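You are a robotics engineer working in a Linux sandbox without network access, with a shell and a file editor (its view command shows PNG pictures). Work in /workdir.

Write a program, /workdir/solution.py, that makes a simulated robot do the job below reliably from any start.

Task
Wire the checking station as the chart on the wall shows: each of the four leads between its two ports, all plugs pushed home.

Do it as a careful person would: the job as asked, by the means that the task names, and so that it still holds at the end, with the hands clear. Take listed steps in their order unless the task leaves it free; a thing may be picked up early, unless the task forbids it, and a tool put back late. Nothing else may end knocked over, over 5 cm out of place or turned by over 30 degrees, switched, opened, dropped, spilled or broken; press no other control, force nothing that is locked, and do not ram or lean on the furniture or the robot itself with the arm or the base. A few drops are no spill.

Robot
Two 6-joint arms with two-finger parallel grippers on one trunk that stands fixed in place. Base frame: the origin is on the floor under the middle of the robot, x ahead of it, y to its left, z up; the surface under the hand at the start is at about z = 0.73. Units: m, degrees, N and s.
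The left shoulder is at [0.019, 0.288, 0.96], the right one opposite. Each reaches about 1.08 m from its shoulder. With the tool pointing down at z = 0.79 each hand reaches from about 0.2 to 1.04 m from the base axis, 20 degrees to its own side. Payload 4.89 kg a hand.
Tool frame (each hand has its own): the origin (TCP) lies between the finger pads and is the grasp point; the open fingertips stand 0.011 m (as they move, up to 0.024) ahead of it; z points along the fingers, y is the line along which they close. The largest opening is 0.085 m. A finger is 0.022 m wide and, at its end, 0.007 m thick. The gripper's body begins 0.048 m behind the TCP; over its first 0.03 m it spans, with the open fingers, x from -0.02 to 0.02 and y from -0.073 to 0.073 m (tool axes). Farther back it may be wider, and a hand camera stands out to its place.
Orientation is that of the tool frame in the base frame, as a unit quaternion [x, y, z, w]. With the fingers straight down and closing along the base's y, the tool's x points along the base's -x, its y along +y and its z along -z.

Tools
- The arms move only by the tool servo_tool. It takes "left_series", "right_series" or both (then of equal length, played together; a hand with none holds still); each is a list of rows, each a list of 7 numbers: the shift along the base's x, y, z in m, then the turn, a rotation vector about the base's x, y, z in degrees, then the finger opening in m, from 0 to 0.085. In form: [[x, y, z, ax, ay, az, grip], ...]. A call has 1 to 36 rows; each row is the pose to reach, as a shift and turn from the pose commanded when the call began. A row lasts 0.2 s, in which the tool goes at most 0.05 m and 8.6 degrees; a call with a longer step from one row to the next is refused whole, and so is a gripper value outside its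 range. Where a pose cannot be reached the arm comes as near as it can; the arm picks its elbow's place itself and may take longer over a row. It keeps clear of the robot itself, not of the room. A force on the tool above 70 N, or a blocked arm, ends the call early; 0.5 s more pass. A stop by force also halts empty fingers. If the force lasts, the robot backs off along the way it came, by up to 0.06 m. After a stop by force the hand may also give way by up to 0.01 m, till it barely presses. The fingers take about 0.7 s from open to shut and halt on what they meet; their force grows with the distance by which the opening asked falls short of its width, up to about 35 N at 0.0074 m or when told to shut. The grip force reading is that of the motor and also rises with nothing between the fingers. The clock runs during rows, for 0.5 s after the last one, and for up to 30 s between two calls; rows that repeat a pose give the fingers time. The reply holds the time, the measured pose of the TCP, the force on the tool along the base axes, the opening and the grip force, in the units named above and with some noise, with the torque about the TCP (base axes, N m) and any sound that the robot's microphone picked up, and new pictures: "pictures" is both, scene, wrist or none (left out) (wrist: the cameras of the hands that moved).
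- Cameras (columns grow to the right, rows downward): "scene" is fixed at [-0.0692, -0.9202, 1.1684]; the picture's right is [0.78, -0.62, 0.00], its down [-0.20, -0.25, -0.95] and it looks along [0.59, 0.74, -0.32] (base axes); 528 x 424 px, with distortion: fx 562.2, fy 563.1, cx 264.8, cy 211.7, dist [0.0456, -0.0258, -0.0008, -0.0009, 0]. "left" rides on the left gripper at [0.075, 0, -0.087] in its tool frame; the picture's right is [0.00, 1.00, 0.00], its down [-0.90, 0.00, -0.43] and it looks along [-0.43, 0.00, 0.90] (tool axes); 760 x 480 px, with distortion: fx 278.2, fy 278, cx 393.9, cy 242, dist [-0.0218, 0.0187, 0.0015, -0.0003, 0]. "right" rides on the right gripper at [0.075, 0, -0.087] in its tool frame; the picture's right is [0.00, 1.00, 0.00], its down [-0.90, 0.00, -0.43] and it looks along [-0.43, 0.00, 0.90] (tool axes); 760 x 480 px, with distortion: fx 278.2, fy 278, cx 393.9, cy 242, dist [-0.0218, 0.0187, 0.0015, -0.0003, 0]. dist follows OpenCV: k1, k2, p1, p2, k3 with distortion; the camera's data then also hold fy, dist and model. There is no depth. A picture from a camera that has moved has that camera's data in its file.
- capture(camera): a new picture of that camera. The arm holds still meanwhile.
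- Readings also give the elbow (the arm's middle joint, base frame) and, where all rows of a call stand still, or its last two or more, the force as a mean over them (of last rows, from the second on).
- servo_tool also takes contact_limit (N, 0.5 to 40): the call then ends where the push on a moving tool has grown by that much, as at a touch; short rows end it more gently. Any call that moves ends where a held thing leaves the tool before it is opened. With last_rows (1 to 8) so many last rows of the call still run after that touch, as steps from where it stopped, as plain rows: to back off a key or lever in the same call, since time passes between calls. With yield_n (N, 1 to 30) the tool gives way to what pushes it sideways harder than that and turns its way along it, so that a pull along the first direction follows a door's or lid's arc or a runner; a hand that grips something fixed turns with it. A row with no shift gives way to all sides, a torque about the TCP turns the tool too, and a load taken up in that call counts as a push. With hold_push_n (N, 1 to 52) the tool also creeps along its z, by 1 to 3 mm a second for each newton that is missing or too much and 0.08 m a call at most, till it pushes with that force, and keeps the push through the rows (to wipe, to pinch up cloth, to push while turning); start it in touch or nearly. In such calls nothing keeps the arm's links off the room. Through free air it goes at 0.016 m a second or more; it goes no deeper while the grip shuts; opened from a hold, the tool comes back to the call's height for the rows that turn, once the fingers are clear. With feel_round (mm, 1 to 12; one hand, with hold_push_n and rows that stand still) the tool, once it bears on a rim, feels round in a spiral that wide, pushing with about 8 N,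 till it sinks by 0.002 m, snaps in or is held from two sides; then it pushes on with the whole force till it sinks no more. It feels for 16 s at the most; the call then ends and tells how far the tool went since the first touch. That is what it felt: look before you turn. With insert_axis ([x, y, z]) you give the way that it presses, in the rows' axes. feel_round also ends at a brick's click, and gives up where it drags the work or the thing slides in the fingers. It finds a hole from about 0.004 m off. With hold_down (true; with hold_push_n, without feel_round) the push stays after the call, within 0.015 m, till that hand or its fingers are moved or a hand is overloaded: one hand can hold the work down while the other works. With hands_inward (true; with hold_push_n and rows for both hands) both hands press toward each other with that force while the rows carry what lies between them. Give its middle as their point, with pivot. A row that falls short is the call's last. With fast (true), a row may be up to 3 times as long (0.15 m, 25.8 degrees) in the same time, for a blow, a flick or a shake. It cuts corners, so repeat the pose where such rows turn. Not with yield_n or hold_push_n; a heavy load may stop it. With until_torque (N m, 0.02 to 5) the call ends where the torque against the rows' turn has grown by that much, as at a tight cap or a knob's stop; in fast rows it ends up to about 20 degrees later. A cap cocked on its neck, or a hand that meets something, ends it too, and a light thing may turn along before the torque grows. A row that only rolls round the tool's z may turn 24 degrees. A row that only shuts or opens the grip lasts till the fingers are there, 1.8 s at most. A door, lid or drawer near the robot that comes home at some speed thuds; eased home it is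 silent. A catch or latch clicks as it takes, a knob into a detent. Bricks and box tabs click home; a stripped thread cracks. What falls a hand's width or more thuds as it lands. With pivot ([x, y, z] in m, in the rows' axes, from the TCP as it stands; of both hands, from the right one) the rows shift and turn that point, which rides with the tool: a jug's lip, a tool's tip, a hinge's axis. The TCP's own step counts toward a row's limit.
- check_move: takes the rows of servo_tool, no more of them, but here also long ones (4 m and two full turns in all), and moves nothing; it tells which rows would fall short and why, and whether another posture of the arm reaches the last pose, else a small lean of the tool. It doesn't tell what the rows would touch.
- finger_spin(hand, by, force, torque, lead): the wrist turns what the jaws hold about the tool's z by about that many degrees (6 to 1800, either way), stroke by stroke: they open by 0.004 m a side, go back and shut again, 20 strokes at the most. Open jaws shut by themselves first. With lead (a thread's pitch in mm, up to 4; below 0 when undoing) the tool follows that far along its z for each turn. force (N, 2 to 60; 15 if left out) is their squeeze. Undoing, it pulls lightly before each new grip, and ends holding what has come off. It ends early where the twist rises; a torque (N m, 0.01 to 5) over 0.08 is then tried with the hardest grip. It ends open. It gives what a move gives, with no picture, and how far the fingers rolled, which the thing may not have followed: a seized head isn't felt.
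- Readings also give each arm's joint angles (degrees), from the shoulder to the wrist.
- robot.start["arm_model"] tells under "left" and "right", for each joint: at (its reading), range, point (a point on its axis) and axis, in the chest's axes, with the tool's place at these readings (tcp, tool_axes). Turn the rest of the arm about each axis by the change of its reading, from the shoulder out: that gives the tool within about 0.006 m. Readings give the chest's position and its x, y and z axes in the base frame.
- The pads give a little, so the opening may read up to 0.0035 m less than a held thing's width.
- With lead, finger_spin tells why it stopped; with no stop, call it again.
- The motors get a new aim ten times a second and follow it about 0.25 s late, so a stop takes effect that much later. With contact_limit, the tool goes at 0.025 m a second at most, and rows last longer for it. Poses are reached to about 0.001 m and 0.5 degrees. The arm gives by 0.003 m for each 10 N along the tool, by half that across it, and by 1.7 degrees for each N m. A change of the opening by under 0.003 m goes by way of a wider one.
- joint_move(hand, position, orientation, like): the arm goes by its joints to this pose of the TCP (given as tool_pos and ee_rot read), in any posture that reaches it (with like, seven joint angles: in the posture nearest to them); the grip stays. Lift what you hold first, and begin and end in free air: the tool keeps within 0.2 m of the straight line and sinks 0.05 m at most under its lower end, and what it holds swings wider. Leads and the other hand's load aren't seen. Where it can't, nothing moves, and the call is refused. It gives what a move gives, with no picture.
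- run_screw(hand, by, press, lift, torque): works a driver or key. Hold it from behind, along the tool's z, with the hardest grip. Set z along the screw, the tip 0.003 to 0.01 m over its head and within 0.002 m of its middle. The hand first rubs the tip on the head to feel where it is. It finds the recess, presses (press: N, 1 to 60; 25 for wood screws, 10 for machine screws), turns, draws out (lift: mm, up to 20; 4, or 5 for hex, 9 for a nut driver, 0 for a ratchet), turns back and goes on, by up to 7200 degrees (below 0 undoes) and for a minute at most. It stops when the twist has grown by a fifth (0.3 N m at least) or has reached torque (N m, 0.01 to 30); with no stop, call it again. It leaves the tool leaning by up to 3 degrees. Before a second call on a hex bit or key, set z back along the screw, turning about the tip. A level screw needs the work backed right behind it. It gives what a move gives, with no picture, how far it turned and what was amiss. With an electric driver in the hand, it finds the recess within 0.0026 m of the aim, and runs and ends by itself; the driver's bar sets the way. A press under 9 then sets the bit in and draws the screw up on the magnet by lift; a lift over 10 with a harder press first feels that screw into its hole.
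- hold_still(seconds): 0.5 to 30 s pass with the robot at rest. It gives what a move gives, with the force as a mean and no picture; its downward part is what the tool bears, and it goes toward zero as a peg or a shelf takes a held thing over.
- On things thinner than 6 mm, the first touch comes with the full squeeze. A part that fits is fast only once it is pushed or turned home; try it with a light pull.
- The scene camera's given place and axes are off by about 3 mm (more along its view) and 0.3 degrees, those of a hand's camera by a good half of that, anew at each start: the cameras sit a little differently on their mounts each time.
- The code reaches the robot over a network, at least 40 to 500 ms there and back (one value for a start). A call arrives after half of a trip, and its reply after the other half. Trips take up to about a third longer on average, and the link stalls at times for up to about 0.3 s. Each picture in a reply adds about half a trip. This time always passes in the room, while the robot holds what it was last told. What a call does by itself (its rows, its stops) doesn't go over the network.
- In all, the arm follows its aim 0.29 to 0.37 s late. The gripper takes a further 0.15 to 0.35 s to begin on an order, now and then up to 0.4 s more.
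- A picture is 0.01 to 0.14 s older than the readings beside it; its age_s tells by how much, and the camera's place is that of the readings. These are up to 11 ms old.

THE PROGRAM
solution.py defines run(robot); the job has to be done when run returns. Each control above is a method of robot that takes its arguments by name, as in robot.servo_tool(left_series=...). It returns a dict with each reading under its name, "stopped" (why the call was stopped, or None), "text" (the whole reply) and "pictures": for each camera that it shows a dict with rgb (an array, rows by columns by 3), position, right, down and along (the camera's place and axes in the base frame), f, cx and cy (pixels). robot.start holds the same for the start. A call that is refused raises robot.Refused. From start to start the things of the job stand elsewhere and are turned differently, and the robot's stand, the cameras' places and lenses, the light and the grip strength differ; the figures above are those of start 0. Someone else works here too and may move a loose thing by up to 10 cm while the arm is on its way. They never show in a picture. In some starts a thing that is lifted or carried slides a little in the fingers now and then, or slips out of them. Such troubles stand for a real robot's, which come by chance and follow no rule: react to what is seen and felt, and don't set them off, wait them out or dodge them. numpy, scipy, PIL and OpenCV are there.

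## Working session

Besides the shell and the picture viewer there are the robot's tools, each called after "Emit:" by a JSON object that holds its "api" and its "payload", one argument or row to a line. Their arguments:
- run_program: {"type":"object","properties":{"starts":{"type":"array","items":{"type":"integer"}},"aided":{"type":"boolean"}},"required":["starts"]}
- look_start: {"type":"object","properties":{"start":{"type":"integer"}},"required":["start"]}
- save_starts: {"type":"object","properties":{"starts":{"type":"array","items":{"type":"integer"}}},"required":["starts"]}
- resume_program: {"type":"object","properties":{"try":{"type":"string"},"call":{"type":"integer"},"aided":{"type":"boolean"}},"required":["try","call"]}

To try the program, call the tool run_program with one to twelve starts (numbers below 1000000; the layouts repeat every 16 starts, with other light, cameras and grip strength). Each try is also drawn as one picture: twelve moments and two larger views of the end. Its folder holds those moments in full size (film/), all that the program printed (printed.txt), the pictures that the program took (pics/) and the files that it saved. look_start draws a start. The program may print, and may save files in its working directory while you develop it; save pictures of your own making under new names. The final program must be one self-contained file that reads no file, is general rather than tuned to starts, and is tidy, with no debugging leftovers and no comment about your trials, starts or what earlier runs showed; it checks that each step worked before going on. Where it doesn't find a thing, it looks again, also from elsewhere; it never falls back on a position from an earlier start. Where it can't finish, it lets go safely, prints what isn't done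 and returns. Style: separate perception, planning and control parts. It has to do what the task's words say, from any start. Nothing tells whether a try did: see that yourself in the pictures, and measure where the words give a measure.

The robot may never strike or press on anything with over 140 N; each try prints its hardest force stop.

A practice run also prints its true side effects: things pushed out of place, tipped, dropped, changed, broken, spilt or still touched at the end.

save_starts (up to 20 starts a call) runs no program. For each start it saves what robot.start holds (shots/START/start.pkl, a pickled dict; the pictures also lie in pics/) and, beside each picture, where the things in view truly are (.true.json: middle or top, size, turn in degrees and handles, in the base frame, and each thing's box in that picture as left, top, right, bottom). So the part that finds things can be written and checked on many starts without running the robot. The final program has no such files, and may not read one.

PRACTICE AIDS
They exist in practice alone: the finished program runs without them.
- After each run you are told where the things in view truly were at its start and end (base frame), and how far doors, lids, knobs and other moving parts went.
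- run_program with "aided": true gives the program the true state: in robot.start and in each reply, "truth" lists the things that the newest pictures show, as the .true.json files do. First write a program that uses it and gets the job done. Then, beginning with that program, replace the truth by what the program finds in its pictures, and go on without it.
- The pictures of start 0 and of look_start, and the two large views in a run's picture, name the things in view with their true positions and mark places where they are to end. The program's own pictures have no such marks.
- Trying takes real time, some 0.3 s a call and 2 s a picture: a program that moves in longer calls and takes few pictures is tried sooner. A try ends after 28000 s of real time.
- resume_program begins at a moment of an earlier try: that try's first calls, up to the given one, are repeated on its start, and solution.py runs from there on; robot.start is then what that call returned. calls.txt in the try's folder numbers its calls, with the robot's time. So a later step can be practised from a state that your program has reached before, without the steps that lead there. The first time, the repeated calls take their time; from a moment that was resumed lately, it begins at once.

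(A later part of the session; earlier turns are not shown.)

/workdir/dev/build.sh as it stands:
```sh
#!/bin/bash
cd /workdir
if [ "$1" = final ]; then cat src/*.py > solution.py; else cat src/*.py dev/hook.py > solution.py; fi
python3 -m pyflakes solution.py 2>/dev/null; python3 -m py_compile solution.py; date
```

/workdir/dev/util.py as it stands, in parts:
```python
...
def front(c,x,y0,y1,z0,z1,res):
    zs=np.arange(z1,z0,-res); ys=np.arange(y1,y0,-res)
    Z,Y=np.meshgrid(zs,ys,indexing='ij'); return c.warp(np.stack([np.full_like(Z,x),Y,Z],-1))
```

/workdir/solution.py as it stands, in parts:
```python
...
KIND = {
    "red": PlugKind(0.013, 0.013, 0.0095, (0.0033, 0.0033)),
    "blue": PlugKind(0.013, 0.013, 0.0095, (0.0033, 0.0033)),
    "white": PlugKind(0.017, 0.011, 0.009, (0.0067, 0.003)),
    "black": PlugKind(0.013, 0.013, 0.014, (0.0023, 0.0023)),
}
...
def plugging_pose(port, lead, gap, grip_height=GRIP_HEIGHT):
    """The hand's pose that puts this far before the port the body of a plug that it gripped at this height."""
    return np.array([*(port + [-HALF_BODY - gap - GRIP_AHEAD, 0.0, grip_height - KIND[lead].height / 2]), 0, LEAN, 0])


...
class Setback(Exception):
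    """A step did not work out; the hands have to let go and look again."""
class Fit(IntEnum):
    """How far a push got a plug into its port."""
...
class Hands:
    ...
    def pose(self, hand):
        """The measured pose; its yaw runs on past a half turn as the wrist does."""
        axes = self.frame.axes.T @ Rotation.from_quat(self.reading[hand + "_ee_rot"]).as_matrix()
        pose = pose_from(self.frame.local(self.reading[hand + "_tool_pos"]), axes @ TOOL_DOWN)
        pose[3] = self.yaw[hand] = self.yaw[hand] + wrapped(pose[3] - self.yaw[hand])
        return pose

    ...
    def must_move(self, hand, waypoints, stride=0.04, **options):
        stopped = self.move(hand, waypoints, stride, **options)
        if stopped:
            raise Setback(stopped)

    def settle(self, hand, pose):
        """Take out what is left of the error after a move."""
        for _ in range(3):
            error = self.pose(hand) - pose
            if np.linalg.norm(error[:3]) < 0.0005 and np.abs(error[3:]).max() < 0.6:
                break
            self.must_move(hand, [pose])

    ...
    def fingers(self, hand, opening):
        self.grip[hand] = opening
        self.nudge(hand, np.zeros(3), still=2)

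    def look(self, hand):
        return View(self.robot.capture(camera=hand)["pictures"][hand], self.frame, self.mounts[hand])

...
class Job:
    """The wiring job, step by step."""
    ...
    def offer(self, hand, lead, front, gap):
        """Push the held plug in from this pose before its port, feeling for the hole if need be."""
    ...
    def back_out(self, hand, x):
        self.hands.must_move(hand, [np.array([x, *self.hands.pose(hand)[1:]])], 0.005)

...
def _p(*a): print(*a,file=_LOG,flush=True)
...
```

```bash
cd /workdir; cp -r src /tmp/src_v54; cat > dev/exp_regrip.py <<'E'

def _plug_in(s,hand,lead,front,gap):
    H=s.hands; fit=s.offer(hand,lead,front,gap)
    for _ in range(2):
        if fit is not Fit.BINDS: break
        port=min(s.space.ports.values(),key=lambda p:abs(p[1]-front[1]))
        left=front[0]+gap-H.pose(hand)[0]
        _p('REL bound',lead,'left %.1f'%(left*1e3),'dz %.1f'%((H.pose(hand)[2]-front[2])*1e3)); H.look(hand); _S['steps'].append('g')
        H.fingers(hand,KIND[lead].width+.012); H.look(hand)
        gap=max(left,0)+.003; front=plugging_pose(port,lead,gap)
        H.must_move(hand,[front],.004,contact_limit=6); H.settle(hand,front); H.fingers(hand,0.0)
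        fit=s.offer(hand,lead,front,gap); _p('REL then',fit.name); H.look(hand)
    if fit<Fit.STICKS:
        s.back_out(hand,-.048); raise Setback('no fit')
    return fit
Job.plug_in=_plug_in
E
dev/build.sh; cat dev/fault.py dev/exp_regrip.py >> solution.py; echo "_PDROP,_PSLIDE,_ANG=0,1,14" >> solution.py
```

```text
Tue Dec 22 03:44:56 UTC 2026
```

Emit:
{"api": "run_program", "payload": {
  "starts": [177,183,187,190],
  "aided": true
}}

```text
start 177: the program ran to its end; ended at 761 s after 304 calls; force stops 0; side effects: none; picture: runs/030_start177/film.png
truly, at the start (base frame, m): red lead middle [0.44, 0.096, 0.733]; red lead plug middle [0.428, 0.271, 0.736], turned 5.0 degrees; red lead plug middle [0.459, -0.079, 0.736], turned -175.0 degrees; blue lead middle [0.389, 0.201, 0.733]; blue lead plug middle [0.401, 0.377, 0.736], turned -3.0 degrees; blue lead plug middle [0.385, 0.026, 0.736], turned 177.0 degrees; white lead middle [0.354, -0.35, 0.732]; white lead plug middle [0.381, -0.177, 0.735], turned -8.0 degrees; white lead plug middle [0.334, -0.525, 0.735], turned 172.0 degrees; black lead middle [0.464, -0.384, 0.733]; black lead plug middle [0.486, -0.208, 0.736], turned -6.0 degrees; black lead plug middle [0.449, -0.562, 0.736], turned 174.0 degrees
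truly, at the end (base frame, m): red lead middle [0.402, 0.11, 0.751]; red lead plug middle [0.491, 0.059, 0.772], turned -90.0 degrees; red lead plug middle [0.491, 0.16, 0.772], turned -90.0 degrees; blue lead middle [0.4, -0.077, 0.749]; blue lead plug middle [0.491, 0.005, 0.772], turned -90.0 degrees; blue lead plug middle [0.49, -0.16, 0.771], turned -90.0 degrees; white lead middle [0.412, -0.16, 0.753]; white lead plug middle [0.49, -0.049, 0.772], turned -90.0 degrees; white lead plug middle [0.49, -0.272, 0.773], turned -90.0 degrees; black lead middle [0.403, -0.378, 0.75]; black lead plug middle [0.493, -0.43, 0.772], turned -90.0 degrees; black lead plug middle [0.493, -0.328, 0.772], turned -90.0 degrees
All four leads are plugged in and checked.
L(~1)hP(~5)fhL(~0)P(~-7)fgL(~1)hP(~5)fhL(~10)fgP(~2)fg 202MB

start 183: the program ran to its end; ended at 881 s after 332 calls; force stops 0; side effects: none; picture: runs/030_start183/film.png
truly, at the start (base frame, m): red lead middle [0.613, 0.148, 0.733]; red lead plug middle [0.59, 0.322, 0.736], turned 9.0 degrees; red lead plug middle [0.645, -0.025, 0.736], turned -171.0 degrees; blue lead middle [0.519, 0.192, 0.733]; blue lead plug middle [0.536, 0.367, 0.736], turned -4.0 degrees; blue lead plug middle [0.511, 0.016, 0.736], turned 176.0 degrees; white lead middle [0.554, -0.34, 0.732]; white lead plug middle [0.62, -0.178, 0.735], turned -21.0 degrees; white lead plug middle [0.496, -0.506, 0.735], turned 159.0 degrees; black lead middle [0.546, -0.198, 0.733]; black lead plug middle [0.604, -0.03, 0.736], turned -18.0 degrees; black lead plug middle [0.496, -0.369, 0.736], turned 162.0 degrees
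truly, at the end (base frame, m): red lead middle [0.552, 0.159, 0.75]; red lead plug middle [0.64, 0.109, 0.773], turned -90.0 degrees; red lead plug middle [0.641, 0.21, 0.772], turned -90.0 degrees; blue lead middle [0.56, -0.027, 0.747]; blue lead plug middle [0.641, -0.11, 0.771], turned -90.0 degrees; blue lead plug middle [0.64, 0.055, 0.773], turned -90.0 degrees; white lead middle [0.569, -0.11, 0.75]; white lead plug middle [0.64, -0.221, 0.771], turned -90.0 degrees; white lead plug middle [0.64, 0.001, 0.772], turned -89.0 degrees; black lead middle [0.545, -0.326, 0.75]; black lead plug middle [0.643, -0.278, 0.772], turned -90.0 degrees; black lead plug middle [0.643, -0.38, 0.772], turned -90.0 degrees
All four leads are plugged in and checked.
TL(~1)hP(~-11)fhL(~-12)f!L(~7)fgP(~-6)L(~8)fhP(~-2)L(~3)hP(~-5)fhh 211MB

start 187: the program ran to its end; ended at 917 s after 368 calls; force stops 0; side effects: none; picture: runs/030_start187/film.png
truly, at the start (base frame, m): red lead middle [0.547, 0.265, 0.733]; red lead plug middle [0.598, 0.433, 0.736], turned -13.0 degrees; red lead plug middle [0.52, 0.09, 0.736], turned 167.0 degrees; blue lead middle [0.506, 0.17, 0.733]; blue lead plug middle [0.525, 0.346, 0.736], turned 0.0 degrees; blue lead plug middle [0.523, -0.006, 0.736], turned 180.0 degrees; white lead middle [0.429, -0.286, 0.732]; white lead plug middle [0.439, -0.111, 0.735], turned -2.0 degrees; white lead plug middle [0.427, -0.462, 0.735], turned 178.0 degrees; black lead middle [0.511, -0.297, 0.733]; black lead plug middle [0.521, -0.12, 0.736], turned -2.0 degrees; black lead plug middle [0.509, -0.476, 0.736], turned 178.0 degrees
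truly, at the end (base frame, m): red lead middle [0.447, 0.164, 0.751]; red lead plug middle [0.541, 0.109, 0.771], turned -90.0 degrees; red lead plug middle [0.541, 0.21, 0.772], turned -90.0 degrees; blue lead middle [0.451, -0.033, 0.751]; blue lead plug middle [0.541, 0.055, 0.772], turned -89.0 degrees; blue lead plug middle [0.541, -0.11, 0.772], turned -89.0 degrees; white lead middle [0.462, -0.11, 0.753]; white lead plug middle [0.541, 0.001, 0.772], turned -90.0 degrees; white lead plug middle [0.54, -0.222, 0.773], turned -90.0 degrees; black lead middle [0.454, -0.324, 0.749]; black lead plug middle [0.543, -0.38, 0.772], turned -89.0 degrees; black lead plug middle [0.543, -0.278, 0.772], turned -90.0 degrees
All four leads are plugged in and checked.
TL(~1)P(~5)fhTL(~12)fgfhP(~-10)f!TTP?(~-3)L(~1)hP(~-5)fhTL(~-9)fhP(~-2) 210MB

start 190: the program ran to its end; ended at 718 s after 274 calls; force stops 0; side effects: none; picture: runs/030_start190/film.png
truly, at the start (base frame, m): red lead middle [0.573, 0.271, 0.733]; red lead plug middle [0.564, 0.447, 0.736], turned 4.0 degrees; red lead plug middle [0.59, 0.096, 0.736], turned -176.0 degrees; blue lead middle [0.401, 0.148, 0.733]; blue lead plug middle [0.389, 0.324, 0.736], turned 6.0 degrees; blue lead plug middle [0.422, -0.026, 0.736], turned -175.0 degrees; white lead middle [0.423, -0.157, 0.732]; white lead plug middle [0.383, 0.014, 0.735], turned 15.0 degrees; white lead plug middle [0.471, -0.326, 0.735], turned -166.0 degrees; black lead middle [0.549, -0.292, 0.733]; black lead plug middle [0.563, -0.115, 0.736], turned -3.0 degrees; black lead plug middle [0.542, -0.47, 0.736], turned 177.0 degrees
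truly, at the end (base frame, m): red lead middle [0.502, 0.209, 0.751]; red lead plug middle [0.591, 0.159, 0.772], turned -90.0 degrees; red lead plug middle [0.591, 0.26, 0.772], turned -90.0 degrees; blue lead middle [0.509, 0.023, 0.747]; blue lead plug middle [0.59, -0.06, 0.771], turned -90.0 degrees; blue lead plug middle [0.591, 0.105, 0.772], turned -90.0 degrees; white lead middle [0.52, -0.06, 0.751]; white lead plug middle [0.59, -0.172, 0.771], turned -90.0 degrees; white lead plug middle [0.59, 0.051, 0.772], turned -89.0 degrees; black lead middle [0.503, -0.278, 0.75]; black lead plug middle [0.593, -0.33, 0.772], turned -90.0 degrees; black lead plug middle [0.593, -0.228, 0.772], turned -90.0 degrees
All four leads are plugged in and checked.
L(~5)P(~1)L(~9)fgP(~-11)fhL(~4)P(~-5)L(~6)fghP(~7)fg 206MB
```

```bash
cd /workdir; grep -h 'REL\|SETBACK\|^offer' runs/030_*/log.txt | cut -c1-200 | head -80; cat dev/exp_regrip.py; wc -l src/*
```

```text
offer (0.1s) lean 25 STICKS
offer (0.1s) lean 25 STICKS
offer (0.0s) lean 25 HOME
offer (0.1s) lean 25 BINDS
REL bound blue left 6.8 dz -3.9
offer (0.0s) lean 25 HOME
REL then HOME
offer (0.1s) lean 25 STICKS
offer (0.1s) lean 25 STICKS
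offer (0.1s) lean 25 BINDS
REL bound black left 5.8 dz 7.8
offer (0.0s) lean 25 HOME
REL then HOME
offer (0.1s) lean 25 BINDS
REL bound black left 10.0 dz 3.5
offer (0.1s) lean 25 HOME
REL then HOME
offer (0.0s) lean 25 STICKS
offer (0.1s) lean 25 STICKS
offer (0.1s) lean 25 MISSES
SETBACK in insert no fit
offer (0.1s) lean 25 BINDS
REL bound blue left 5.2 dz 6.0
offer (0.0s) lean 25 HOME
REL then HOME
offer (0.1s) lean 25 HOME
offer (0.1s) lean 25 STICKS
offer (0.1s) lean 25 HOME
offer (0.1s) lean 25 STICKS
offer (0.1s) lean 25 STICKS
offer (0.0s) lean 25 HOME
offer (0.1s) lean 25 STICKS
offer (0.1s) lean 25 BINDS
REL bound black left -2.9 dz 7.6
offer (0.0s) lean 25 STICKS
REL then STICKS
offer (0.1s) lean 25 MISSES
SETBACK in insert no fit
offer (0.1s) lean 25 HOME
offer (0.1s) lean 25 STICKS
offer (0.1s) lean 25 STICKS
offer (0.1s) lean 25 STICKS
offer (0.1s) lean 25 HOME
offer (0.1s) lean 25 HOME
offer (0.0s) lean 25 HOME
offer (0.1s) lean 25 BINDS
REL bound white left -4.3 dz 6.6
offer (0.0s) lean 25 HOME
REL then HOME
offer (0.1s) lean 25 STICKS
offer (0.1s) lean 25 HOME
offer (0.1s) lean 25 HOME
offer (0.1s) lean 25 BINDS
REL bound black left -1.0 dz 5.0
offer (0.0s) lean 25 STICKS
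REL then STICKS
offer (0.1s) lean 25 BINDS
REL bound black left 1.0 dz 4.9
offer (0.0s) lean 25 HOME
REL then HOME

def _plug_in(s,hand,lead,front,gap):
    H=s.hands; fit=s.offer(hand,lead,front,gap)
    for _ in range(2):
        if fit is not Fit.BINDS: break
        port=min(s.space.ports.values(),key=lambda p:abs(p[1]-front[1]))
        left=front[0]+gap-H.pose(hand)[0]
        _p('REL bound',lead,'left %.1f'%(left*1e3),'dz %.1f'%((H.pose(hand)[2]-front[2])*1e3)); H.look(hand); _S['steps'].append('g')
        H.fingers(hand,KIND[lead].width+.012); H.look(hand)
        gap=max(left,0)+.003; front=plugging_pose(port,lead,gap)
        H.must_move(hand,[front],.004,contact_limit=6); H.settle(hand,front); H.fingers(hand,0.0)
        fit=s.offer(hand,lead,front,gap); _p('REL then',fit.name); H.look(hand)
    if fit<Fit.STICKS:
        s.back_out(hand,-.048); raise Setback('no fit')
    return fit
Job.plug_in=_plug_in
  142 src/a_model.py
  407 src/b_perception.py
  624 src/c_planning.py
  519 src/d_control.py
 1692 total
```

```bash
cd /workdir; cat src/d_control.py
```

```text
# ======================================================================================================
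# Control
# ======================================================================================================

class Setback(Exception):
    """A step did not work out; the hands have to let go and look again."""


class Fit(IntEnum):
    """How far a push got a plug into its port."""
    MISSES = 0
    BINDS = 1       # the pin is in the hole, but askew
    STICKS = 2      # it can be let go, but needs another push
    HOME = 3


class Hands:
    """Moves the hands through poses given in a frame, and keeps the robot's last reply."""

    def __init__(self, robot):
        self.robot = robot
        self.reading = robot.start
        self.frame = Frame()
        self.mounts = {hand: np.zeros(6) for hand in HANDS}
        self.grip = {hand: NARROW for hand in HANDS}
        self.yaw = {hand: 0.0 for hand in HANDS}
        self.snapped = False

    def pose(self, hand):
        """The measured pose; its yaw runs on past a half turn as the wrist does."""
        axes = self.frame.axes.T @ Rotation.from_quat(self.reading[hand + "_ee_rot"]).as_matrix()
        pose = pose_from(self.frame.local(self.reading[hand + "_tool_pos"]), axes @ TOOL_DOWN)
        pose[3] = self.yaw[hand] = self.yaw[hand] + wrapped(pose[3] - self.yaw[hand])
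        return pose

    def width(self, hand):
        return self.reading[hand + "_width"]

    def force(self, hand):
        return np.array(self.reading.get(hand + "_mean force", self.reading[hand + "_wrist_force"])) @ self.frame.axes

    def series(self, hand, rows):
        return {hand + "_series": [[*map(float, row), float(self.grip[hand])] for row in rows]}

    def servo(self, hand, rows, **options):
        self.reading = self.robot.servo_tool(**self.series(hand, rows), **options)
        self.snapped |= "snap" in str(self.reading.get("heard", ""))
        return self.reading["stopped"]

    def follow(self, hand, poses, **options):
        start = self.pose(hand)
        turns = Rotation.from_matrix(attitude(poses) @ attitude(start).T).as_rotvec(degrees=True)
        rows = list(np.hstack([(poses[:, :3] - start[:3]) @ self.frame.axes.T, turns @ self.frame.axes.T]))
        return self.servo(hand, rows + rows[-1:], **options)

    def first_out_of_reach(self, hand, waypoints):
        """On a way that keeps the hand's lean, the first pose that the robot's own check rules out; else None."""
        start = self.pose(hand)
        poses = between([start, *waypoints], 0.1, 30.0)[:36]
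        rows = [[*(self.frame.axes @ step[:3]), 0.0, 0.0, step[3]] for step in poses - start]
        short = re.search(r"row (\d+):", self.robot.check_move(**self.series(hand, rows))["text"])
        return poses[int(short[1]) - 1] if short else None

    def move(self, hand, waypoints, stride=0.04, **options):
        """Go through the waypoints. Returns why the robot stopped early, or None."""
        poses = np.vstack([self.pose(hand), between([self.pose(hand), *waypoints], stride)])
        for first in range(1, len(poses), 20):
            stopped = self.follow(hand, poses[first:first + 20], **options)
            if stopped:
                return stopped.split(";")[0]
            errors = np.abs(poses[:first + 20] - self.pose(hand)) @ POSE_WEIGHTS
            if errors[-1] > 0.016 and "out of reach" in self.reading["text"]:
                back = poses[errors.argmin()::-1][:12]
                self.follow(hand, between([self.pose(hand), *back], stride)[:30])
                return "the arm fell short"
        return None

    def must_move(self, hand, waypoints, stride=0.04, **options):
        stopped = self.move(hand, waypoints, stride, **options)
        if stopped:
            raise Setback(stopped)

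    def settle(self, hand, pose):
        """Take out what is left of the error after a move."""
        for _ in range(3):
            error = self.pose(hand) - pose
            if np.linalg.norm(error[:3]) < 0.0005 and np.abs(error[3:]).max() < 0.6:
                break
            self.must_move(hand, [pose])

    def nudge(self, hand, shift, still=3):
        """Shift the commanded pose, which under load is not the measured one, and wait there."""
        return self.servo(hand, [[*(self.frame.axes @ shift), 0, 0, 0]] * (1 + still))

    def fingers(self, hand, opening):
        self.grip[hand] = opening
        self.nudge(hand, np.zeros(3), still=2)

    def look(self, hand):
        return View(self.robot.capture(camera=hand)["pictures"][hand], self.frame, self.mounts[hand])

    def feel_in(self, hand, radius, push):
        """Feel round on the plate for the hole, then push along the port's axis."""
        return self.servo(hand, [[0] * 6] * 4, hold_push_n=push, feel_round=radius,
                          insert_axis=[float(v) for v in self.frame.axes[:, 0]])


class Job:
    """The wiring job, step by step."""

    BENCH_HEIGHT = 0.73
    LOOKOUTS = {"left": 0.59, "right": 0.10}
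    TUG = 6.0           # N; a pull on a lead stays under the force that draws a plug out
    MOST_STEPS = 45

    def __init__(self, robot):
        self.hands = Hands(robot)
        self.space = self.planner = None
        self.hand = "right"     # the hand that moved last
        self.in_port = False    # whether the plug in its fingers sticks in a port
        self.firm = set()       # ports whose plugs did not give when pushed once more
        self.idle = 0           # surveys that showed nothing that could be done

    # ---- getting about -------------------------------------------------------------------------------

    def adopt(self, frame, ports):
        self.hands.frame = frame
        arms = {hand: Arm(hand, self.hands.robot.start, frame) for hand in HANDS}
        self.space = Workspace(arms, ports)
        self.planner = Planner(self.space)

    def go(self, hand, goal, opening=None, stride=0.04, heights=TRAVEL_HEIGHTS, **options):
        """Travel to a pose by a way that touches nothing; the fingers take the opening on the way."""
        start = self.hands.pose(hand)
        if opening is not None:
            self.hands.grip[hand] = opening
        width = max(self.hands.grip[hand], NARROW)
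        waypoints = self.space.route(hand, start, goal, width, heights)
        if waypoints is None and HIGH in heights and start[2] < HIGH - 0.01:
            way_out = [start, np.array([min(start[0], -0.06), *start[1:]])]
            way_out.append(at_height(way_out[-1], HIGH))
            if self.space.hand_clearance(between(way_out), width).min() > 0.002:
                self.hands.move(hand, way_out[1:], 0.02, contact_limit=15)
                waypoints = self.space.route(hand, self.hands.pose(hand), goal, width, heights)
        if waypoints is None:
            raise Setback("no free way for the %s hand" % hand)
        self.hands.must_move(hand, waypoints, stride, **options)

    def park(self, hand):
        goal = self.space.arms[hand].parked
        if np.linalg.norm(self.hands.pose(hand)[:3] - goal[:3]) > 0.02:
            self.go(hand, goal, NARROW)

    def engage(self, hand):
        """Make this hand the working one; the other gets out of its way."""
        self.hand = other_hand(hand)
        self.park(self.hand)
        self.hand = hand
        return hand

    # ---- finding the station -------------------------------------------------------------------------

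    def find_station(self):
        """Find the count button from high over the bench; it tells roughly where the station stands."""
        hands = self.hands
        height = self.BENCH_HEIGHT + 0.33
        hands.must_move("left", [at_height(hands.pose("left"), height), np.array([*PARKED["left"], 0, 0, 0])])
        for x, y, lean in ((0.47, -0.35, 25.0), (0.47, -0.15, 35.0), (0.42, -0.5, 10.0), (0.42, 0.05, 25.0)):
            hands.must_move("right", [at_height(hands.pose("right"), height), np.array([x, y, height, 0, lean, 0])])
            cap = find_button(hands.look("right"), self.BENCH_HEIGHT + BUTTON_CAP[2])
            if cap is not None:
                ports = {port: np.array([0.0, y, PORT_HEIGHT]) for port, y in PORT_ALONG.items()}
                self.adopt(Frame(cap - BUTTON_CAP), ports)
                return
        raise Setback("the station was not found")

    def sight_ports(self, hand, pose):
        """The ports' holes as seen from this pose; none if the hand cannot get there."""
        if self.space.hand_clearance(pose[None], NARROW)[0] < 0.014 or not self.space.reaches(hand, pose[None])[0]:
            return []
        try:
            self.go(hand, pose, NARROW)
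        except Setback:
            return []
        view = self.hands.look(hand)
        pixels = {port: find_hole(view, place, LEAD_OF[port], 0.012) for port, place in self.space.ports.items()}
        return [Sighting(hand, view.picture, port, pixel) for port, pixel in pixels.items() if pixel is not None]

    def measure_ports(self):
        """Look at the ports from several sides, which gives both their places and the cameras' mount errors."""
        sightings = []
        angles = [(0, 48, 0), (-30, 32, 20), (0, 24, 0), (30, 32, -20)]
        for distance, aside in ((0.205, 0.0), (0.2, 0.04), (0.225, -0.03)):
            for hand, along in (("right", 0.13), ("left", 0.47)):
                self.engage(hand)
                target = np.array([0.0, along + aside, PORT_HEIGHT])
                for pose in (viewing_pose(target, distance, *angle) for angle in angles):
                    sightings += self.sight_ports(hand, pose)
            if not sightings:
                continue
            station, ports, mounts, misses = fit_ports(sightings, self.hands.frame)
            sightings = [sighting for sighting, miss in zip(sightings, misses) if miss < 1.5]
            views = [{id(s.picture) for s in sightings if s.hand == hand} for hand in HANDS]
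            if min(map(len, views)) >= 3 and {s.port for s in sightings} == set(PORT_ALONG):
                self.hands.mounts = mounts
                self.adopt(station, ports)
                return
        raise Setback("not all ports were found")

    # ---- finding the plugs ---------------------------------------------------------------------------

    def bench_from(self, hand, pose):
        self.hand = hand
        self.go(hand, pose, NARROW)
        return BenchMap(self.hands.look(hand), self.space.fixtures())

    def surest(self, plugs):
        """One sighting of each loose plug: that which fits best and was seen most from above."""
        def merit(plug):
            return plug.quality + 0.004 * len(plug.cable) - abs(plug.pose[1] - plug.map.view.position[1])

        chosen = []
        for plug in sorted(plugs, key=merit, reverse=True):
            same = [other for other in chosen if other.lead == plug.lead]
            if len(same) < len(self.space.free_ports(plug.lead)) and all(
                    np.linalg.norm(other.pose[:2] - plug.pose[:2]) > 0.015 for other in same):
                chosen.append(plug)
        return chosen

    def layout_of(self, loose, benches):
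        """The loose plugs, the seated ones, and for a plug that is unseen a stand-in where its cable leads."""
        def followed(lead, pose):
            return max((bench.follow(lead, pose) for bench in benches), key=lambda plug: len(plug.cable))

        seated = [followed(LEAD_OF[port], home_pose(place))
                  for port, place in self.space.ports.items() if port in self.space.seated]
        seated = [plug if self.space.free_ports(plug.lead) else plug._replace(cable=plug.cable[:50]) for plug in seated]
        known = [[plug for plug in loose + seated if plug.lead == lead] for lead in CHART]
        stand_ins = [far_end(followed(plugs[0].lead, plugs[0].pose)) for plugs in known if len(plugs) == 1]
        return Layout(loose + list(filter(None, stand_ins)), seated)

    def survey(self):
        """Find the leads from above, from more places if some plugs are missing."""
        leads = [lead for lead in CHART if self.space.free_ports(lead)]
        order = self.hand, other_hand(self.hand)
        benches = [self.bench_from(hand, lookout_pose(self.LOOKOUTS[hand])) for hand in order]
        plugs = [plug for bench in benches for lead in leads for plug in bench.plugs(lead)]
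        for along, out in ((0.345, -0.03), (0.78, 0.04), (-0.08, 0.04)):
            if len(self.surest(plugs)) == len(PORT_ALONG) - len(self.space.seated):
                break
            hand = self.engage(self.space.hands_for(along)[0])
            benches.append(self.bench_from(hand, lookout_pose(along, out)))
            plugs += [plug for lead in leads for plug in benches[-1].plugs(lead)]
            self.park(hand)
        return self.layout_of(self.surest(plugs), benches)

    # ---- handling a lead -----------------------------------------------------------------------------

    def lower(self, hand, pose):
        """Bring the fingertips down to the pose, or to just over what they meet on the way."""
        hands = self.hands
        hands.must_move(hand, [shifted(pose, [0, 0, 0.016])], 0.02)
        touched = hands.move(hand, [pose], 0.003, contact_limit=4)
        for _ in range(3):
            if not touched and hands.force(hand)[2] < 2.0:
                break
            touched = hands.nudge(hand, np.array([0.0, 0.0, 0.0012]))
        if hands.pose(hand)[2] > pose[2] + 0.0045:
            raise Setback("the fingers came down on something")

    def withdraw(self, hand, opening=NARROW):
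        """Let go and lift the hand clear."""
        self.hands.fingers(hand, opening)
        self.hands.must_move(hand, [at_height(self.hands.pose(hand), TRAVEL_HEIGHT)], 0.02)

    def tow(self, tow):
        """Pinch a cable and draw it along the bench."""
        hand, hands = tow.hand, self.hands
        self.planner.towed.append(tow)
        self.go(hand, at_height(tow.pinch, TRAVEL_HEIGHT), tow.opening)
        self.lower(hand, tow.pinch)
        hands.fingers(hand, 0.0)
        if not 0.0015 < hands.width(hand) < 0.0055:
            raise Setback("the fingers did not close on the %s cable" % tow.lead)
        hands.must_move(hand, [shifted(tow.pinch, TOW_LIFT), shifted(tow.goal, TOW_LIFT),
                               shifted(tow.goal, [0, 0, 0.007])], 0.005, contact_limit=self.TUG)
        self.withdraw(hand)

    def look_closely(self, hand, plug):
        pose = plug_up_close(self.hands.look(hand), plug, self.space.fixtures())
        if pose is None:
            raise Setback("the %s plug is not where it was seen" % plug.lead)
        return pose

    def rehearse(self, hand, waypoints):
        """Make sure that the arm can go the whole way before it takes hold of anything."""
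        pose = self.hands.first_out_of_reach(hand, waypoints)
        if pose is not None:
            self.space.arms[hand].barred.append(pose)
            raise Setback("the %s arm would fall short" % hand)

    def check_grip(self, hand, lead, width=None):
        if abs(self.hands.width(hand) - (width or KIND[lead].width)) > 0.002:
            raise Setback("the fingers do not hold the %s plug" % lead)

    def take(self, pick):
        """Grip a plug across its body and lift it. Returns the TCP's height as the fingers closed."""
        hand, hands = pick.hand, self.hands
        self.planner.missed.append(pick.plug.pose)
        self.go(hand, at_height(pick.grasp, TRAVEL_HEIGHT - 0.012), pick.opening)
        grasp = turned_near(grasp_pose(self.look_closely(hand, pick.plug)), pick.grasp)
        self.rehearse(hand, [grasp, at_height(grasp, TRAVEL_HEIGHT), *pick.way])
        self.lower(hand, grasp)
        hands.fingers(hand, 0.0)
        self.check_grip(hand, pick.plug.lead, section(pick.plug.lead, pick.plug.pose)[0])
        height = hands.pose(hand)[2]
        hands.must_move(hand, [at_height(grasp, TRAVEL_HEIGHT)], 0.012, contact_limit=self.TUG)
        self.planner.missed.pop()
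        return height

    def lay_out(self, pick):
        if pick.way:
            self.hands.must_move(pick.hand, pick.way, 0.02, contact_limit=self.TUG)

    def tip_over(self, pick):
        """Let go with a rolled hand of a plug that was gripped on its edge, so that its lead comes to lie flat."""
        hands, hand = self.hands, pick.hand
        self.lay_out(pick)
        self.planner.tipped += 1
        way = self.space.way_to_tip(hand, hands.pose(hand), self.space.ports[pick.port][1], (-1) ** self.planner.tipped)
        if way is None:
            raise Setback("no room to tip the %s plug over" % pick.plug.lead)
        hands.must_move(hand, way[:2], 0.01, contact_limit=self.TUG)
        hands.fingers(hand, NARROW)
        hands.must_move(hand, way[2:], 0.01)

    def push(self, hand, distance):
        """Push the held plug along the ports' axis until it bears hard. Returns how far it went."""
        start = self.hands.pose(hand)
        self.hands.move(hand, [shifted(start, [distance + 0.011, 0.0, 0.0])], 0.002, contact_limit=17)
        return self.hands.pose(hand)[0] - start[0]

    def press_home(self, hand, port, gap):
        """Grip squarely a plug that sticks in its port, and push it. Returns how far it went."""
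        hands, lead = self.hands, LEAD_OF[port]
        pose = plugging_pose(self.space.ports[port], lead, gap)
        hands.must_move(hand, [pose], 0.004, contact_limit=self.TUG)
        hands.settle(hand, pose)
        hands.fingers(hand, 0.0)
        if hands.width(hand) < 0.008:
            self.space.seated.discard(port)
            raise Setback("no plug sticks in %s" % port)
        return self.push(hand, gap)

    def at_plate(self, hand):
        """Whether the fingers themselves bear on the plate, so that the plug they hold can go no farther."""
        return self.space.hand_clearance(self.hands.pose(hand)[None], self.hands.width(hand))[0] < 0.0015

    def offer(self, hand, lead, front, gap):
        """Push the held plug in from this pose before its port, feeling for the hole if need be."""
        hands = self.hands
        hands.must_move(hand, [front], 0.005, contact_limit=self.TUG)
        hands.settle(hand, front)
        self.check_grip(hand, lead)
        hands.snapped = False
        self.push(hand, gap)
        if self.at_plate(hand):
            return Fit.STICKS
        if hands.snapped:
            return Fit.HOME
        self.check_grip(hand, lead)
        touch = hands.pose(hand)[0]
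        hands.feel_in(hand, 5, 16)
        if not hands.snapped:
            self.push(hand, 0.0)
        if hands.snapped or self.at_plate(hand):
            return Fit.STICKS
        return Fit.BINDS if hands.pose(hand)[0] > touch + 0.0015 else Fit.MISSES

    def back_out(self, hand, x):
        self.hands.must_move(hand, [np.array([x, *self.hands.pose(hand)[1:]])], 0.005)

    def plug_in(self, hand, lead, front, gap):
        """Offer the held plug till it is in: level, then as if it were tilted in the fingers. Returns its fit."""
        fit = self.offer(hand, lead, front, gap)
        drooping = fit is Fit.BINDS and self.hands.pose(hand)[2] > front[2]
        for droop in np.array([7.0, 13.0, -7.0, -13.0]) * (1 if drooping else -1):
            tilted = levelling(front, droop)
            if fit < Fit.STICKS and self.space.can_push(hand, tilted, gap, KIND[lead].width):
                self.back_out(hand, front[0])
                fit = self.offer(hand, lead, tilted, gap)
        if fit < Fit.STICKS:
            self.back_out(hand, front[0])
            raise Setback("the %s plug did not go into its port" % lead)
        return fit

    def insert(self, pick, grip_height):
        """Carry the held plug to its port, push it home and let go."""
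        hands, hand, port, lead = self.hands, pick.hand, pick.port, pick.plug.lead
        self.lay_out(pick)
        gap, opening = KIND[lead].pin + 0.01, KIND[lead].width + 0.012
        front = plugging_pose(self.space.ports[port], lead, gap, grip_height)
        self.go(hand, at_height(front, TRAVEL_HEIGHT), stride=0.015, heights=CARRYING_HEIGHTS, contact_limit=self.TUG)
        fit = self.plug_in(hand, lead, front, gap)
        self.space.seated.add(port)
        self.in_port = True
        if fit is not Fit.HOME:
            hands.fingers(hand, opening)
            self.press_home(hand, port, 0.001)
        self.withdraw(hand, opening)

    def put_down(self, hand):
        """Lay the held plug on the bench in front of the devices; the lead's other plug is tried next."""
        hands = self.hands
        hands.move(hand, self.space.way_down(hand, hands.pose(hand)), 0.01, contact_limit=self.TUG)
        hands.move(hand, [at_height(hands.pose(hand), GRIP_HEIGHT + 0.002)], 0.005, contact_limit=4)
        pose = hands.pose(hand)
        self.planner.missed.append(shifted(pose, heading(pose[3]) * GRIP_AHEAD))

    def recover(self, hand):
        """After a setback: put down what the hand carries, let go and get clear."""
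        hands = self.hands
        if hands.grip[hand] == 0.0:
            if hands.width(hand) > 0.008 and hands.pose(hand)[2] > 0.04 and not self.in_port:
                self.put_down(hand)
            hands.fingers(hand, max(NARROW, hands.width(hand) + 0.01))
        pose = hands.pose(hand)
        if pose[2] < 0.14:
            up = at_height(pose, max(pose[2], TRAVEL_HEIGHT))
            hands.move(hand, [up, np.array([min(up[0], -0.07), *up[1:]])], 0.005, contact_limit=15)

    # ---- the whole job -------------------------------------------------------------------------------

    def inspect(self):
        """Look down on each seated plug. Returns the ports whose plugs are not plainly home, with their gaps."""
        doubtful = {}
        for port, place in self.space.ports.items():
            if port in self.space.seated - self.firm:
                hand = self.engage(self.space.hands_for(place[1])[0])
                self.go(hand, checking_pose(place[1]), NARROW)
                misfit = plug_misfit(self.hands.look(hand), LEAD_OF[port], place)
                if misfit is None or abs(misfit[0]) > 0.0015 or abs(misfit[1]) > 0.0025:
                    doubtful[port] = 0.002 if misfit is None else max(misfit[0], 0.0)
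        return doubtful

    def try_plug(self, port, gap):
        """Push once more on a plug that is in doubt; it is firm if it does not give."""
        place, lead = self.space.ports[port], LEAD_OF[port]
        hand, opening = self.engage(self.space.hands_for(place[1])[0]), KIND[lead].width + 0.012
        self.go(hand, at_height(plugging_pose(place, lead, gap), TRAVEL_HEIGHT), opening)
        self.in_port = True
        if self.press_home(hand, port, gap) < 0.0012:
            self.firm.add(port)
        self.withdraw(hand, opening)

    def advance(self):
        """Do the next step. Returns True when all plugs are in and checked."""
        self.in_port = False
        if len(self.space.seated) < len(PORT_ALONG):
            self.planner.layout = None
            step = self.planner.next_step(self.survey())
            if step is not None:
                self.firm.clear()
                self.engage(step.hand)
                if isinstance(step, Tow):
                    self.tow(step)
                elif on_edge(step.plug.pose):
                    self.take(step)
                    self.tip_over(step)
                else:
                    self.insert(step, self.take(step))
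                return False
            self.idle += 1
        doubtful = self.inspect()
        for port, gap in doubtful.items():
            self.try_plug(port, gap)
        return not doubtful and len(self.space.seated) == len(PORT_ALONG)

    def wire(self):
        """Returns whether the station is wired and checked."""
        self.find_station()
        self.measure_ports()
        for _ in range(self.MOST_STEPS):
            try:
                if self.advance():
                    return True
            except (Setback, self.hands.robot.Refused) as setback:
                print("Setback:", setback)
                self.recover(self.hand)
            if self.idle >= 3:
                break
        return False

    def finish(self):
        """Leave both hands empty and clear of the work."""
        if self.space:
            for hand in (self.hand, other_hand(self.hand)):
                self.recover(hand)
                self.park(hand)


def run(robot):
    job, wired = Job(robot), False
    try:
        try:
            wired = job.wire()
        finally:
            job.finish()
    except (Setback, robot.Refused) as setback:
        print("Stopped:", setback)
    empty = [port for port in PORT_ALONG if not job.space or port not in job.space.seated]
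    if wired:
        print("All four leads are plugged in and checked.")
    elif empty:
        print("Not done: no plug in " + ", ".join(empty))
    else:
        print("Not done: the plugs are in, but not all were seen or felt to be home.")
```

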